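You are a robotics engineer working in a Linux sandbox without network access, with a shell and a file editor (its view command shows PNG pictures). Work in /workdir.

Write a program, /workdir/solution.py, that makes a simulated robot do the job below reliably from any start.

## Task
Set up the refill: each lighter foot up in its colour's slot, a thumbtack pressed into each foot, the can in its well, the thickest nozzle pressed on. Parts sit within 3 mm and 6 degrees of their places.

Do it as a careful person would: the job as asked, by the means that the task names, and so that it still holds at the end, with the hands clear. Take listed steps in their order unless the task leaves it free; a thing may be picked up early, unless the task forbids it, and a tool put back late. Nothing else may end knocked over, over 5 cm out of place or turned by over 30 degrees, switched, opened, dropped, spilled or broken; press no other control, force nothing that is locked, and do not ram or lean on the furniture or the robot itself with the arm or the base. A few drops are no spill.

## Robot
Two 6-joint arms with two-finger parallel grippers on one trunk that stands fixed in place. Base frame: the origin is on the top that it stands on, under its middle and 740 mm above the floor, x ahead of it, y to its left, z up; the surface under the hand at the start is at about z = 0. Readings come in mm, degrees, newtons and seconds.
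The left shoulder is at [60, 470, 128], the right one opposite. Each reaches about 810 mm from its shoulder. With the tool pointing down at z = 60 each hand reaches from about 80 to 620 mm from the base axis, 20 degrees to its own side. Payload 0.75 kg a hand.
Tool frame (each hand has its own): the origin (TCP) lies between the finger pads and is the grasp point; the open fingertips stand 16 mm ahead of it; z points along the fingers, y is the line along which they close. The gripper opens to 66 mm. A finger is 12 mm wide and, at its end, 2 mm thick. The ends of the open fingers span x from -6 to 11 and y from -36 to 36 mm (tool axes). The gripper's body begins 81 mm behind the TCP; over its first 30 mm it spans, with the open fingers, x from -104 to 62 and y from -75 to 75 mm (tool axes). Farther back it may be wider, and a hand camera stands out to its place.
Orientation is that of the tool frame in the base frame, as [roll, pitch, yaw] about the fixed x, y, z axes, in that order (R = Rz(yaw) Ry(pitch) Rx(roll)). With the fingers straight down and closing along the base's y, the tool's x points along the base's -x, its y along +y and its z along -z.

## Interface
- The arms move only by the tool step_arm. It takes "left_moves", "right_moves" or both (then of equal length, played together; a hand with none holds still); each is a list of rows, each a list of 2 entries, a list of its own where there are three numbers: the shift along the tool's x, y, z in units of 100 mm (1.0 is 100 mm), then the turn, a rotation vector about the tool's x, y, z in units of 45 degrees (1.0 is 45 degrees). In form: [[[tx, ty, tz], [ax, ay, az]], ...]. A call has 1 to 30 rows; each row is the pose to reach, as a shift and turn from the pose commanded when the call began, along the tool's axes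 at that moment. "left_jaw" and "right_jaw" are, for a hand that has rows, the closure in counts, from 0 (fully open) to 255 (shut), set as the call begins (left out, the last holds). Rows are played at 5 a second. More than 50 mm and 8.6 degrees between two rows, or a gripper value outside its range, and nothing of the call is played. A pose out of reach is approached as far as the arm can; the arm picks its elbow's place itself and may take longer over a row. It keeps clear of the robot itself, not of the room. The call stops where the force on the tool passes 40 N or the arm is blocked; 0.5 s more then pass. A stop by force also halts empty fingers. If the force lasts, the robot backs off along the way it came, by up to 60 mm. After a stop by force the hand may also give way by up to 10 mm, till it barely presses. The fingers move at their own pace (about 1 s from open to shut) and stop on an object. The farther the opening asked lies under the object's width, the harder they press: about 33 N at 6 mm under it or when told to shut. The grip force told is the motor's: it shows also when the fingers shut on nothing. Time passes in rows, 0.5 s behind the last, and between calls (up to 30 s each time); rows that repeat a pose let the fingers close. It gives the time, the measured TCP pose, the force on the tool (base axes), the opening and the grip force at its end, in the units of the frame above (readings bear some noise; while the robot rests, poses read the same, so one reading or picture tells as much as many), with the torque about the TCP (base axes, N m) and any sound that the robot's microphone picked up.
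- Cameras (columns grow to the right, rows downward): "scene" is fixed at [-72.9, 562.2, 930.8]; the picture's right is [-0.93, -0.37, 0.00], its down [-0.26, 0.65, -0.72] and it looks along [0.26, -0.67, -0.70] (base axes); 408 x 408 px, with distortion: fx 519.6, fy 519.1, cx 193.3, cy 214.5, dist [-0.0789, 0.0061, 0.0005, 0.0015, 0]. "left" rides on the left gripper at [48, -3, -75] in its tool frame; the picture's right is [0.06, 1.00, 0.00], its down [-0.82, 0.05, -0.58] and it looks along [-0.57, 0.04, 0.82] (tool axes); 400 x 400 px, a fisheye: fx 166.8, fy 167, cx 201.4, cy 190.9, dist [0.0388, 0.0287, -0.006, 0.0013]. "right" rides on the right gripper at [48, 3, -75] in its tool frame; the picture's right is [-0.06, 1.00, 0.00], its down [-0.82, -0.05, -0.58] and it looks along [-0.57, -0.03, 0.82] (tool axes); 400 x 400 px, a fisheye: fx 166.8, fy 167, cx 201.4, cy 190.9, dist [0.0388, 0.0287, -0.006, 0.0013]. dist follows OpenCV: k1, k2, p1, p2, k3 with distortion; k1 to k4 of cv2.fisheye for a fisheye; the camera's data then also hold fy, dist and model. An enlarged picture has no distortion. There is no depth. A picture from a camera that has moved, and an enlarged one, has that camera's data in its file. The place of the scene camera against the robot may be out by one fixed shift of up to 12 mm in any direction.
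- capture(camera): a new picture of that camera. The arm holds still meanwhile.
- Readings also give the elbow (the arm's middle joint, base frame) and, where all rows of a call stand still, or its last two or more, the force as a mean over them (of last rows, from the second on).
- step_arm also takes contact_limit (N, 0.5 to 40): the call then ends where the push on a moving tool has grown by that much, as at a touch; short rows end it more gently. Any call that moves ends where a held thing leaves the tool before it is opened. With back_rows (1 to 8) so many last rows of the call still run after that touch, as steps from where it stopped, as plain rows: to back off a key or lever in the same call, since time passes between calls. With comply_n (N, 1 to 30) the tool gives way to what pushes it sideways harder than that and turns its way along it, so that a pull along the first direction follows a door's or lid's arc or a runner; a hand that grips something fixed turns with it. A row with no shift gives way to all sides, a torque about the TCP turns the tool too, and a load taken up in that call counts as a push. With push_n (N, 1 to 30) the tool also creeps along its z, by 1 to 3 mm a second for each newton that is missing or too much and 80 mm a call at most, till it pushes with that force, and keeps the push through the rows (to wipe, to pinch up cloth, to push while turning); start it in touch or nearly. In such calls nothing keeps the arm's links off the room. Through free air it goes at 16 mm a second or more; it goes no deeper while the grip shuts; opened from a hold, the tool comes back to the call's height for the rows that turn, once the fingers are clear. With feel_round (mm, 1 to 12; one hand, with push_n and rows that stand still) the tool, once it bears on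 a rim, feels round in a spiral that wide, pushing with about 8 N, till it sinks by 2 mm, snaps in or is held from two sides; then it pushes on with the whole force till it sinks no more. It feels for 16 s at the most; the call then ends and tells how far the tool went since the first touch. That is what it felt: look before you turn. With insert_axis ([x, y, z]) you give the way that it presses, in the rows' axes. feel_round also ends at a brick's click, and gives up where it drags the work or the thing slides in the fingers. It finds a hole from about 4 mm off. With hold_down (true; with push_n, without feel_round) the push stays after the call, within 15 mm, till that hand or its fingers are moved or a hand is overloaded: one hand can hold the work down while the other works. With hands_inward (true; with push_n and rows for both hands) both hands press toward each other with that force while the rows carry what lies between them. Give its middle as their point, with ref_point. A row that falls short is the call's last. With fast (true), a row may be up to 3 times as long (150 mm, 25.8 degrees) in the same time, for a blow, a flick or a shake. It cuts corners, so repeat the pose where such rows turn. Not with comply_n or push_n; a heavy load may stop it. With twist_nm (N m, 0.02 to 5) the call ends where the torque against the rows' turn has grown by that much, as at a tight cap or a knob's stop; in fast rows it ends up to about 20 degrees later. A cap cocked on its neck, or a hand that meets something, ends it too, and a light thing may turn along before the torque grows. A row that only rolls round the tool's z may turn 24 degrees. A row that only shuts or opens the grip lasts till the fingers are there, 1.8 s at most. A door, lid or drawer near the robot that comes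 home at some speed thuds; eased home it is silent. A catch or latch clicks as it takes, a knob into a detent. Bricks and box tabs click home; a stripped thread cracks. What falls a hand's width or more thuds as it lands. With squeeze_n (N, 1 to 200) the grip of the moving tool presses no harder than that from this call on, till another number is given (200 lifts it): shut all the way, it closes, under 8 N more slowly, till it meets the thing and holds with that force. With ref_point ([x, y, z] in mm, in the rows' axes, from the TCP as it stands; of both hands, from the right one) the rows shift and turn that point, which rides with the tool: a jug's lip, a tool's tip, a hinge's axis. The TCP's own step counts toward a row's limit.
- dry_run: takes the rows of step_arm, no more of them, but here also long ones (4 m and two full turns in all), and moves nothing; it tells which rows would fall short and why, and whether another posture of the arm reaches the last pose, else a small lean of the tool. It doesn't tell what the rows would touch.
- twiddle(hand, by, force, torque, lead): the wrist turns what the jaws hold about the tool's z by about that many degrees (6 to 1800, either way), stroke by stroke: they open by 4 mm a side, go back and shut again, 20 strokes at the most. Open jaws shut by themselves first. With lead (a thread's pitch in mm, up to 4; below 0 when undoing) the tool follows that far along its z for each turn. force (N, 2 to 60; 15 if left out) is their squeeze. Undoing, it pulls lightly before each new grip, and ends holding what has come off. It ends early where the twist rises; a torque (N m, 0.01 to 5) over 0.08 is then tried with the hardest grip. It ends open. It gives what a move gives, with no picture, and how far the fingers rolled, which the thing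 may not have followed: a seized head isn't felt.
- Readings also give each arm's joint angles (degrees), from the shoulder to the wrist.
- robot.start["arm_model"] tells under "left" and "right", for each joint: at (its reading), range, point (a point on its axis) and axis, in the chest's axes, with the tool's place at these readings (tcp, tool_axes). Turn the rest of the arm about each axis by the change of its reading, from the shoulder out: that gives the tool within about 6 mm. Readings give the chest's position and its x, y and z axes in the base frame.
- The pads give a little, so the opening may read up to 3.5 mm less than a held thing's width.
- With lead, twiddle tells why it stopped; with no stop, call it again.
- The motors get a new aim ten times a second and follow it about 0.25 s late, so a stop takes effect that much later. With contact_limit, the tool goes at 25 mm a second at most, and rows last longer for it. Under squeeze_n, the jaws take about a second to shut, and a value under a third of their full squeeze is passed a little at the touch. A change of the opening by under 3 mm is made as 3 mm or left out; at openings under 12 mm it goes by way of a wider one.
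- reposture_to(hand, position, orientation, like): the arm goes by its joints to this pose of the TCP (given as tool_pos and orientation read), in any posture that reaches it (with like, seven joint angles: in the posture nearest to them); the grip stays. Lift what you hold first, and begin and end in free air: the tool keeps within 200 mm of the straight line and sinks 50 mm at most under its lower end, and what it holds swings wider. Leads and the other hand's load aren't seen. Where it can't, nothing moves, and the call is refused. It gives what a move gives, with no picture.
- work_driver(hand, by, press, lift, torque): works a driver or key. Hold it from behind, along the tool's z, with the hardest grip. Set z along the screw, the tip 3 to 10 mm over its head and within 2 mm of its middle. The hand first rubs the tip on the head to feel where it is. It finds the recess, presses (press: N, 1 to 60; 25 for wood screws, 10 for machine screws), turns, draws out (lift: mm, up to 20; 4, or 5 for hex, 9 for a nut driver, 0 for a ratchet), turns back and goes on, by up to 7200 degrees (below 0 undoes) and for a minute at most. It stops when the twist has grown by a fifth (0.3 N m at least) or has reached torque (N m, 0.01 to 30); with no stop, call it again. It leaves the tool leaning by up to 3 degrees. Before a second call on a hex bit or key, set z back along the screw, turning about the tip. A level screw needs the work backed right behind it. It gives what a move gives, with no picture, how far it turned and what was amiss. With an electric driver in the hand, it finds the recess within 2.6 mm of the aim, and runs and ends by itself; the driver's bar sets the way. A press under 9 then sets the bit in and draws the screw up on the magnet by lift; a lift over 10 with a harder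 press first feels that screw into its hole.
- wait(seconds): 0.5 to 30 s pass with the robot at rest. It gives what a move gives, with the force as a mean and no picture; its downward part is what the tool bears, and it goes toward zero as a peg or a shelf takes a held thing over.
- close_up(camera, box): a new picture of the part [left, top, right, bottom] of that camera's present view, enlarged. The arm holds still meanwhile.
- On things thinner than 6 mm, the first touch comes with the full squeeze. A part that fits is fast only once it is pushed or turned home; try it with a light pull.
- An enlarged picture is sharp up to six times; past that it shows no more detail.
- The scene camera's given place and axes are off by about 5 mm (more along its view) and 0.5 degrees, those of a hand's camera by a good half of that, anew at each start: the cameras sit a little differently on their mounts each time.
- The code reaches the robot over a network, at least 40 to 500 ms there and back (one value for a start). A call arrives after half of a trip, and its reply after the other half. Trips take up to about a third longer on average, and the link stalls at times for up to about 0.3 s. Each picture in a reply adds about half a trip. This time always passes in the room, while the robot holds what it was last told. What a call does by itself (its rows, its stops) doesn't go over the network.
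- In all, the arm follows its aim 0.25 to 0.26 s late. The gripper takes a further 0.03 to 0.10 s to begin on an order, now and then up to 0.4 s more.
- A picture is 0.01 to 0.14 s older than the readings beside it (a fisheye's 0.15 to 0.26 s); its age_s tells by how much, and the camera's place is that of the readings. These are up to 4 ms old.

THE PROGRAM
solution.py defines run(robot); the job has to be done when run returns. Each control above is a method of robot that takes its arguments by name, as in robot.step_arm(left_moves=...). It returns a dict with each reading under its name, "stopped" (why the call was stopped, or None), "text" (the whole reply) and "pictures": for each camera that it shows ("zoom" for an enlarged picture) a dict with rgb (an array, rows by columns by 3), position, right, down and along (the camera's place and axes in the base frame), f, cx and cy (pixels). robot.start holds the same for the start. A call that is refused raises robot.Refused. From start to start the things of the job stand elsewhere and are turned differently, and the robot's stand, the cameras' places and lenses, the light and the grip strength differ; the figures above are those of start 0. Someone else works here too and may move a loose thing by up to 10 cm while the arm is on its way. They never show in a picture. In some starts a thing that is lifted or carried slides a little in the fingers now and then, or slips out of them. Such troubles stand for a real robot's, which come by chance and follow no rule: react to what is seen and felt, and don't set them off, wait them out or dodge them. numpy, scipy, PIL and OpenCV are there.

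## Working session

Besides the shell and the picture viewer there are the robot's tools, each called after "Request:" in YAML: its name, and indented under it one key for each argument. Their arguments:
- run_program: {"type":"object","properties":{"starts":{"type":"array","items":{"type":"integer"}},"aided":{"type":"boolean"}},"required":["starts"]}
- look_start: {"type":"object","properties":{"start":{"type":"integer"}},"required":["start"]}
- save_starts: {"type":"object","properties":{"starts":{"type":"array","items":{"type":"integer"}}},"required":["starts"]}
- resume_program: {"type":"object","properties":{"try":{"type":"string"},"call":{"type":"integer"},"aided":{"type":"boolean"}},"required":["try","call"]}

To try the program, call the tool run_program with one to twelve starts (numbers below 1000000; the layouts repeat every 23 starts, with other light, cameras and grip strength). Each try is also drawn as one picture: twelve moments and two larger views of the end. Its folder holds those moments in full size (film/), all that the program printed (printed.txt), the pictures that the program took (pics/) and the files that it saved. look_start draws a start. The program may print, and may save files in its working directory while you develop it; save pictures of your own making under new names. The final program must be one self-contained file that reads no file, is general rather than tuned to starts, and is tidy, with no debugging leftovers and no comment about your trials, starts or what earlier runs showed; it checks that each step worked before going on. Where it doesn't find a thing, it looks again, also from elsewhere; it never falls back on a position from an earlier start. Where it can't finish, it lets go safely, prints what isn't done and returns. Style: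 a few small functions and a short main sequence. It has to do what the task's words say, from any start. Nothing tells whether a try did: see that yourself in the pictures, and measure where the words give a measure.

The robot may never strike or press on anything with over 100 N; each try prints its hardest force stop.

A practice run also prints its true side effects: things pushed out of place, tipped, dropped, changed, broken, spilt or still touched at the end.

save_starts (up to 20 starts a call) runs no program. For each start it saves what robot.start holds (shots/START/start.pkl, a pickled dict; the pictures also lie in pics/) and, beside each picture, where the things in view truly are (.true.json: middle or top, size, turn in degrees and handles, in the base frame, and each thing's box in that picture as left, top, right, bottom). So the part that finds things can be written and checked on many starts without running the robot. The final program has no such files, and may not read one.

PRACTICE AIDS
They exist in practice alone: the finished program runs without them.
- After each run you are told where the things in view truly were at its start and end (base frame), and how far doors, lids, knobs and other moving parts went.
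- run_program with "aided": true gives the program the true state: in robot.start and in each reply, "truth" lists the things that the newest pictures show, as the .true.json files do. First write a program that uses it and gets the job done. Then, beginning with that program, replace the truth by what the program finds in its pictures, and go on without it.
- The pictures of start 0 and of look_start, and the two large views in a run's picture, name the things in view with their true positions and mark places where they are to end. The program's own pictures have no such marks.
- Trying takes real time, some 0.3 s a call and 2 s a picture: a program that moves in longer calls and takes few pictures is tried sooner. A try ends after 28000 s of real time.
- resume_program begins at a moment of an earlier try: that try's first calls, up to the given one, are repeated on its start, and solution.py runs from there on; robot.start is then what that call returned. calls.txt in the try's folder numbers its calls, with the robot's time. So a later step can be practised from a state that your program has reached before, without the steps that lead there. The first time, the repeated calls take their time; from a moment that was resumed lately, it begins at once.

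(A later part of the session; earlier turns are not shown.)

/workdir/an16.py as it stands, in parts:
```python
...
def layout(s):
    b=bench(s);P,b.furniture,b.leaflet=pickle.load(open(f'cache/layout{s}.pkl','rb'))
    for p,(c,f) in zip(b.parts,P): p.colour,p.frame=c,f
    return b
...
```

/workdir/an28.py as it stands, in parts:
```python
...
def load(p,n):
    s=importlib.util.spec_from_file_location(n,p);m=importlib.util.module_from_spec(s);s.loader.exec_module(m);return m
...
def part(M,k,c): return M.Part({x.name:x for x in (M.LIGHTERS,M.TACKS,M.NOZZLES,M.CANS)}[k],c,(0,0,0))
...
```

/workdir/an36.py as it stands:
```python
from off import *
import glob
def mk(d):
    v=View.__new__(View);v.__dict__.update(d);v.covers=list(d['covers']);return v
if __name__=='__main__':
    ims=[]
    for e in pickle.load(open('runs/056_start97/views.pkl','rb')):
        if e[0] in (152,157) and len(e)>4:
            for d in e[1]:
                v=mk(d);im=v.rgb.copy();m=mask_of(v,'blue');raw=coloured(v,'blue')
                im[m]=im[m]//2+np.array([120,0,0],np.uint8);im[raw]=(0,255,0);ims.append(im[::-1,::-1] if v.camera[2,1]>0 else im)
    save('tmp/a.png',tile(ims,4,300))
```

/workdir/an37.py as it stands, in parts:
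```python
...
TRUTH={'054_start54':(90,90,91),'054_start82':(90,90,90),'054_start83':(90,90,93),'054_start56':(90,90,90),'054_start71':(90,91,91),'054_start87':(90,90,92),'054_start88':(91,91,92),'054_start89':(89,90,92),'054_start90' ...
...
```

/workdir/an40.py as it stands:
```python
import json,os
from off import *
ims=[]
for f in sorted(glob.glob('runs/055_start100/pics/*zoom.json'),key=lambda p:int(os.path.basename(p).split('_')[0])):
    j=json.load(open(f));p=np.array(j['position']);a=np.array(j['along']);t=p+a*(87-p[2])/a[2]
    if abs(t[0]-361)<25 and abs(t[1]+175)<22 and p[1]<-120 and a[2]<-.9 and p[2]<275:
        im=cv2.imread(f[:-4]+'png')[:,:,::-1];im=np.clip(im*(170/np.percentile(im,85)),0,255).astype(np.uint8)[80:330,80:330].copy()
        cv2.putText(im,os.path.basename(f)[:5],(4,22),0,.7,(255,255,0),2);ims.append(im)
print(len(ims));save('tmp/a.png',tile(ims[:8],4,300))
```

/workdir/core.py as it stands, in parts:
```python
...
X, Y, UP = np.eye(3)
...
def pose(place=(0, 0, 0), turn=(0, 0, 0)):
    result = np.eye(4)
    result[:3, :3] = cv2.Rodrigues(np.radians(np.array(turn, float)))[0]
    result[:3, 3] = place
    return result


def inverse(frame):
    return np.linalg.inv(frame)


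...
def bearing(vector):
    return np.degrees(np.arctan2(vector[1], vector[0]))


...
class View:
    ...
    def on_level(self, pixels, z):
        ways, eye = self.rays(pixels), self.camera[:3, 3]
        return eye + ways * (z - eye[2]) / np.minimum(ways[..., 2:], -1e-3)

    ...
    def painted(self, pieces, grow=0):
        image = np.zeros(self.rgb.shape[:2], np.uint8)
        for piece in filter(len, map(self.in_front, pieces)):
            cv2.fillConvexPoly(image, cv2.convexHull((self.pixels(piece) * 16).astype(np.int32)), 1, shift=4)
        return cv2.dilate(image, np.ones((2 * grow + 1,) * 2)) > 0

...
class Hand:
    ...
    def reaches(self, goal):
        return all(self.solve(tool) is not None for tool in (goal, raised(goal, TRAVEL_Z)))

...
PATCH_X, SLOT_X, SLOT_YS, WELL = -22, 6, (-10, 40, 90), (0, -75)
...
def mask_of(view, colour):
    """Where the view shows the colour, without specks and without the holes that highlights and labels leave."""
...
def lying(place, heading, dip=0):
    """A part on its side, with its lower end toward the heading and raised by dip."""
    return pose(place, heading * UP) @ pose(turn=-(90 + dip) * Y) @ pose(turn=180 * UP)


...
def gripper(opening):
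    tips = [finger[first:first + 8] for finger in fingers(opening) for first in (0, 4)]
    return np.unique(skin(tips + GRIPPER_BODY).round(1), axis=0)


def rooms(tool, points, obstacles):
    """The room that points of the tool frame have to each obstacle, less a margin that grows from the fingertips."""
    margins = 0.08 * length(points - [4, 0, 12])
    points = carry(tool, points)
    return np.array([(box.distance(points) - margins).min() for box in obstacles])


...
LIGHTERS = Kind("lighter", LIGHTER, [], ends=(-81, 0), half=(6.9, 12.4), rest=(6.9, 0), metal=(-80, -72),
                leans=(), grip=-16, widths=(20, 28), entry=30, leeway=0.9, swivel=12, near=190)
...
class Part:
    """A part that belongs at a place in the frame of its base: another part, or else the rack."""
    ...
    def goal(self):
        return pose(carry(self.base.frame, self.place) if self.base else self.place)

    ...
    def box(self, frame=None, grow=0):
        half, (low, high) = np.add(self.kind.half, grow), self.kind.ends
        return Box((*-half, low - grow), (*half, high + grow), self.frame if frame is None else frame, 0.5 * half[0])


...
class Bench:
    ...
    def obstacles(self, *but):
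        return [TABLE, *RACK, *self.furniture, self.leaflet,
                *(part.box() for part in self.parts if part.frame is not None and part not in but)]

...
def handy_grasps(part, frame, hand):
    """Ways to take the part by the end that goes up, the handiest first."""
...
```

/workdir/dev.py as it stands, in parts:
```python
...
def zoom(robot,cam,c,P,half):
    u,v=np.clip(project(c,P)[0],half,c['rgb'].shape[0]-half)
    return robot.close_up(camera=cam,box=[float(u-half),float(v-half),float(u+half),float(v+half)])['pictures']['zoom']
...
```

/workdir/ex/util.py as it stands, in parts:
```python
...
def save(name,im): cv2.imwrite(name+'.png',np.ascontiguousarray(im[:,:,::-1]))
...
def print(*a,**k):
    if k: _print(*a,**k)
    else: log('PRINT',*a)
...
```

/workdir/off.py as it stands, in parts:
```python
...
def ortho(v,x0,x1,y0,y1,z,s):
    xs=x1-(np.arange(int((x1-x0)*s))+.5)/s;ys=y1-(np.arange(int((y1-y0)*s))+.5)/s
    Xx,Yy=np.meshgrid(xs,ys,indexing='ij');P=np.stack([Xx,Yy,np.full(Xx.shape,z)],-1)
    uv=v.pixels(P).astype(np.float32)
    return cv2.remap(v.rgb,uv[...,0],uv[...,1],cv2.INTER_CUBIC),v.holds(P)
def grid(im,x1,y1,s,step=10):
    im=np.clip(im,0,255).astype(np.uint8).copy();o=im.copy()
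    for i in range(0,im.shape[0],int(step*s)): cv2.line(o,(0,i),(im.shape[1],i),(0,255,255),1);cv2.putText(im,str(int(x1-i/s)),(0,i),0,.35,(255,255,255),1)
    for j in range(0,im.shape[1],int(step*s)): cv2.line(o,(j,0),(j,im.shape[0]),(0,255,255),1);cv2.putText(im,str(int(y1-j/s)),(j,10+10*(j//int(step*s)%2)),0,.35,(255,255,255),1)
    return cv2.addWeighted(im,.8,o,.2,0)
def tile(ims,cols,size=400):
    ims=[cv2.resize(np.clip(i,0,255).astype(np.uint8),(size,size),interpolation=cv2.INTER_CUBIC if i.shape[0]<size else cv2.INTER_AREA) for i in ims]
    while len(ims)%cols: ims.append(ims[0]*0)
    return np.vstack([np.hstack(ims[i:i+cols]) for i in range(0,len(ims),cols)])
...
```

View /workdir/tmp/a.png

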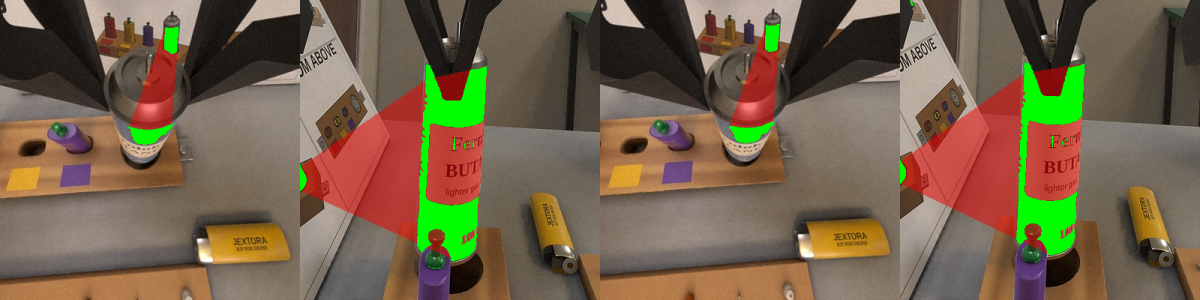

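```bash
cd /workdir && ls runs/055_start100/pics | wc -l; ls runs/055_start100/pics | sed -n '1,3p;60,63p'; python - <<'EOF'
import json,glob,os,numpy as np
np.set_printoptions(precision=2,suppress=True)
F=sorted(glob.glob('/workdir/runs/055_start100/pics/*zoom.json'),key=lambda p:int(os.path.basename(p).split('_')[0]));print(len(F))
for f in F:
    j=json.load(open(f));p=np.array(j['position']);a=np.array(j['along']);t=p+a*(87-p[2])/a[2]
    if abs(t[0]-361)<50 and abs(t[1]+175)<30 and a[2]<-.9 and p[2]<290: print(os.path.basename(f),p,t)
EOF
```

```text
382
000_left.json
000_left.png
000_right.json
1016_zoom.png
1020_zoom.json
1020_zoom.png
1021_zoom.json
188
```

```bash
cd /workdir && python - <<'EOF'
import json,glob,os,numpy as np
np.set_printoptions(precision=2,suppress=True)
F=sorted(glob.glob('/workdir/runs/055_start100/pics/*zoom.json'),key=lambda p:int(os.path.basename(p).split('_')[0]))
print({k:(v if not isinstance(v,list) else np.round(v,2).tolist()) for k,v in json.load(open(F[-16])).items()})
for f in F[-16::2]:
    j=json.load(open(f));p=np.array(j['position']);a=np.array(j['along']);print(os.path.basename(f),p,a,p+a*(87-p[2])/a[2])
EOF
```

```text
{'position': [363.5, -174.9, 244.1], 'right': [0.01, 1.0, -0.05], 'down': [0.92, 0.01, 0.4], 'along': [0.4, -0.05, -0.92], 'f': 565.8, 'cx': 191.9, 'cy': 474.9, 'age_s': 0.246}
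1555_zoom.json [ 363.5 -174.9  244.1] [ 0.4  -0.05 -0.92] [ 431.95 -183.01   87.  ]
1565_zoom.json [ 359.9 -125.1  246.3] [ 0.41 -0.04 -0.91] [ 432.05 -131.43   87.  ]
1575_zoom.json [304.2 -96.1 233.9] [ 0.68  0.23 -0.7 ] [447.5  -48.33  87.  ]
1585_zoom.json [ 254.5 -178.2  216. ] [ 0.92  0.   -0.4 ] [ 553.72 -177.74   87.  ]
1595_zoom.json [ 256.4 -125.5  215.3] [ 0.92  0.01 -0.39] [ 557.78 -123.6    87.  ]
1605_zoom.json [255.1 -74.6 216. ] [ 0.92 -0.   -0.4 ] [553.33 -76.13  87.  ]
1616_zoom.json [ 249.8 -242.4  254.4] [ 0.92  0.   -0.4 ] [ 638.23 -241.3    87.  ]
1626_zoom.json [ 248.6 -242.3  269.9] [ 0.92 -0.   -0.4 ] [ 666.65 -243.99   87.  ]
```

```bash
cd /workdir && sed -i 's/if abs(t\[0\]-361)<25 and abs(t\[1\]+175)<22 and p\[1\]<-120 and a\[2\]<-.9 and p\[2\]<275:/if abs(p[0]-361)<25 and abs(p[1]+175)<22 and a[2]<-.85 and p[2]<275:/' an40.py && python an40.py
```

```text
3
```

View /workdir/tmp/a.png

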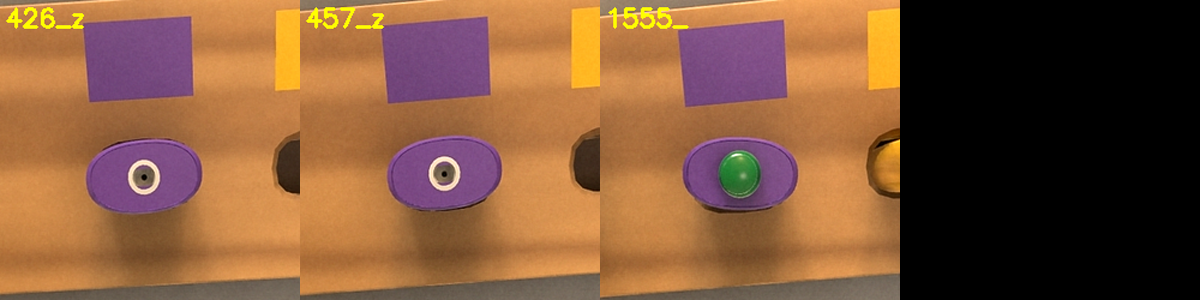

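```bash
cd /workdir && cat > an41.py <<'EOF'
from an37 import *
def twist(view,part):
    foot=mask_of(view,part.colour)&view.painted([part.box(grow=2).corners])
    points=view.on_level(np.argwhere(foot)[:,::-1],part.frame[2,3])
    return bearing(np.linalg.svd(points-points.mean(0),full_matrices=False)[2][0])%180-90
err=[];pairs=[]
for run in TRUTH:
    E=[e for e in pickle.load(open(f'runs/{run}/views.pkl','rb')) if len(e)>4 and e[2]=='lighter' and len(e[1])==2 and e[5][2]==8 and e[1][0]['camera'][2,2]<-.9]
    last=max(e[0] for e in E);o=[[],[],[]]
    for e in E:
        p=Part(LIGHTERS,e[3],(0,0,0));p.frame=e[6];v=mk(e[1][0]);v.covers=v.covers[:2];i=int(np.argmin(np.abs(np.array(SLOT_YS)-e[4][1,3])))
        o[i].append(twist(v,p))
        if e[0]>last-8: err.append(o[i][-1]-(TRUTH[run][i]-90))
    pairs+=[x[:2] for x in o if len(x)>1]
    print(run,' | '.join(' '.join('%.1f'%a for a in x)+' (%d)'%(t-90) for x,t in zip(o,TRUTH[run])))
print(len(err),np.mean(err),np.std(err),np.abs(err).max())
EOF
python an41.py
```

```text
054_start54 -0.2 -0.3 0.0 (0) | -8.3 0.9 0.4 (0) |  (1)
054_start82 7.4 -1.6 0.2 (0) | -6.0 -2.2 0.1 (0) | 5.1 -0.3 -0.6 (0)
054_start83 3.6 3.6 0.9 (0) | 4.3 4.0 0.6 (0) |  (3)
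054_start56 3.1 2.3 0.2 (0) | 0.0 -0.1 0.1 (0) |  (0)
054_start71 2.8 2.6 -0.4 (0) | 3.5 3.0 0.6 (1) |  (1)
054_start87 3.1 2.8 0.5 (0) | 8.4 -1.1 -0.2 (0) |  (2)
054_start88 2.3 2.1 1.1 (1) | 2.6 2.3 0.7 (1) |  (2)
054_start89 -2.2 -2.2 -0.8 (-1) | -2.2 -2.1 -0.2 (0) | 3.0 2.7 1.3 (2)
054_start90 3.0 2.7 1.0 (1) | 2.2 2.1 -2.2 (-2) |  (2)
054_start91 1.8 1.8 0.3 (0) | 3.3 1.7 -0.2 (-1) |  (2)
056_start100 1.8 0.4 0.4 (1) | -2.6 -1.5 -0.2 (0) |  (0)
056_start101 3.3 2.5 -0.2 (0) | 1.1 1.1 1.0 (1) | 1.2 1.7 3.8 (-1)
056_start95 5.2 2.9 0.9 (1) | 4.8 4.6 2.6 (3) |  (0)
056_start103 2.8 2.5 -0.0 (1) | 2.7 1.5 -0.5 (0) |  (2)
31 0.09798098895268756 0.9586650455568931 4.804843045795309
```

```bash
cd /workdir && cat > an42.py <<'EOF'
from an16 import *
b=layout(5);M=pickle.load(open('runs/056_start97/map.pkl','rb'));b.leaflet.__dict__.update(M['leaflet'])
pu,ye=b.lighters[:2];b.can.frame=pose((-260,40,127.3));ye.frame=lying((-40,-300,6.9),90)
for f in ((6,-10,87),(6.4,-7.4,91.4)):
    pu.frame=pose(f,2*UP*(f[2]>88));pu.seated=True;o=[]
    for g in handy_grasps(ye,ye.frame,b.right)[:5]:
        t=[ye.goal()@pose(turn=a*UP)@inverse(g.held) for a in (0,180)];obs=b.obstacles(ye)
        o.append(['%.1f%s@%d'%(rooms(x,gripper(39.8),obs).min(),'' if b.right.reaches(x) else 'X',np.argmin(rooms(x,gripper(39.8),obs))-len(obs)) for x in t])
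    print(f,o)
print([p.name for p in b.parts if p.frame is not None and p is not ye])
EOF
python an42.py
```

```text
(6, -10, 87) [['3.1@-7', '-45.6X@-8'], ['4.1@-7', '-80.3X@-8'], ['-21.7@-2', '-77.9X@-8'], ['-26.7@-2', '-77.7X@-8'], ['-24.0@-2', '-74.5X@-8']]
(6.4, -7.4, 91.4) [['0.1@-7', '-45.6X@-8'], ['0.7@-7', '-80.3X@-8'], ['-21.7@-2', '-77.9X@-8'], ['-26.7@-2', '-77.7X@-8'], ['-24.0@-2', '-74.5X@-8']]
['purple lighter', 'red lighter', 'green thumbtack on the purple lighter', 'green thumbtack on the yellow lighter', 'green thumbtack on the red lighter', 'blue can', 'black nozzle on the blue can']
```

```bash
cd /workdir && cat > an43.py <<'EOF'
from an36 import *
E=[e for e in pickle.load(open('runs/056_start101/views.pkl','rb')) if e[0] in (11,12) and e[2]=='nozzle'];ims=[]
for e in E:
    v=mk(e[1][0]);print(e[0],v.camera[:3,3]);ims+=[v.rgb*1.2,grid(ortho(v,-20,20,105,145,4,10)[0]*1.2,20,145,10,5)]
save('tmp/a.png',tile(ims[:4],4,360))
EOF
python an43.py
```

```text
11 [  3.26 118.64 175.36]
12 [-28.79 146.49 158.51]
```

View /workdir/tmp/a.png

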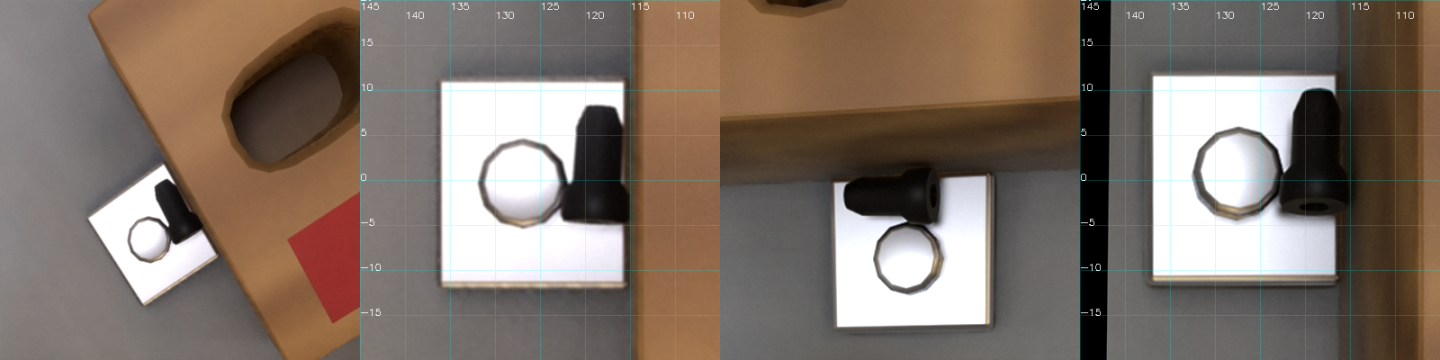

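```bash
cd /workdir && ls && wc -l src/* && cat build.sh && cat ed.py
```

```text
__pycache__
an1.py
an10.py
an11.py
an12.py
an13.py
an14.py
an15.py
an16.py
an17.py
an18.py
an19.py
an2.py
an20.py
an21.py
an22.py
an23.py
an24.py
an25.py
an26.py
an27.py
an28.py
an29.py
an3.py
an30.py
an31.py
an32.py
an33.py
an34.py
an35.py
an36.py
an37.py
an38.py
an39.py
an4.py
an40.py
an41.py
an42.py
an43.py
an5.py
an6.py
an7.py
an8.py
an9.py
build.sh
cache
cal0.py
cal1.py
core.py
d1.py
dev.py
e1.py
ed.py
ex
fin.py
g1.py
g2.py
lg.sh
lint.py
log.txt
mock.py
mont.py
off.py
pics
plot.py
runs
sh.py
shots
solution.py
src
start0
tmp
   77 src/a_base.py
  150 src/b_view.py
  255 src/c_hand.py
   95 src/d_rack.py
  137 src/e_shape.py
  131 src/f_room.py
  153 src/g_find.py
  148 src/h_bench.py
  312 src/i_grasp.py
  155 src/j_seat.py
  102 src/k_main.py
 1715 total
#!/bin/bash
# build.sh experiment.py -> solution.py = core + experiment
cd /workdir; cat src/[a-y]_*.py > core.py; cat core.py ex/util.py "$@" > solution.py
def sub(f,a,b,n=1):
    f='/workdir/'+(f if '/' in f else 'src/'+f);s=open(f).read();assert a in s,(f,a);open(f,'w').write(s.replace(a,b,n))
def cut(f,a,b,new):
    f='/workdir/'+(f if '/' in f else 'src/'+f);s=open(f).read();i=s.index(a);j=s.index(b,i+1) if b else len(s);open(f,'w').write(s[:i]+new+s[j:])
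```

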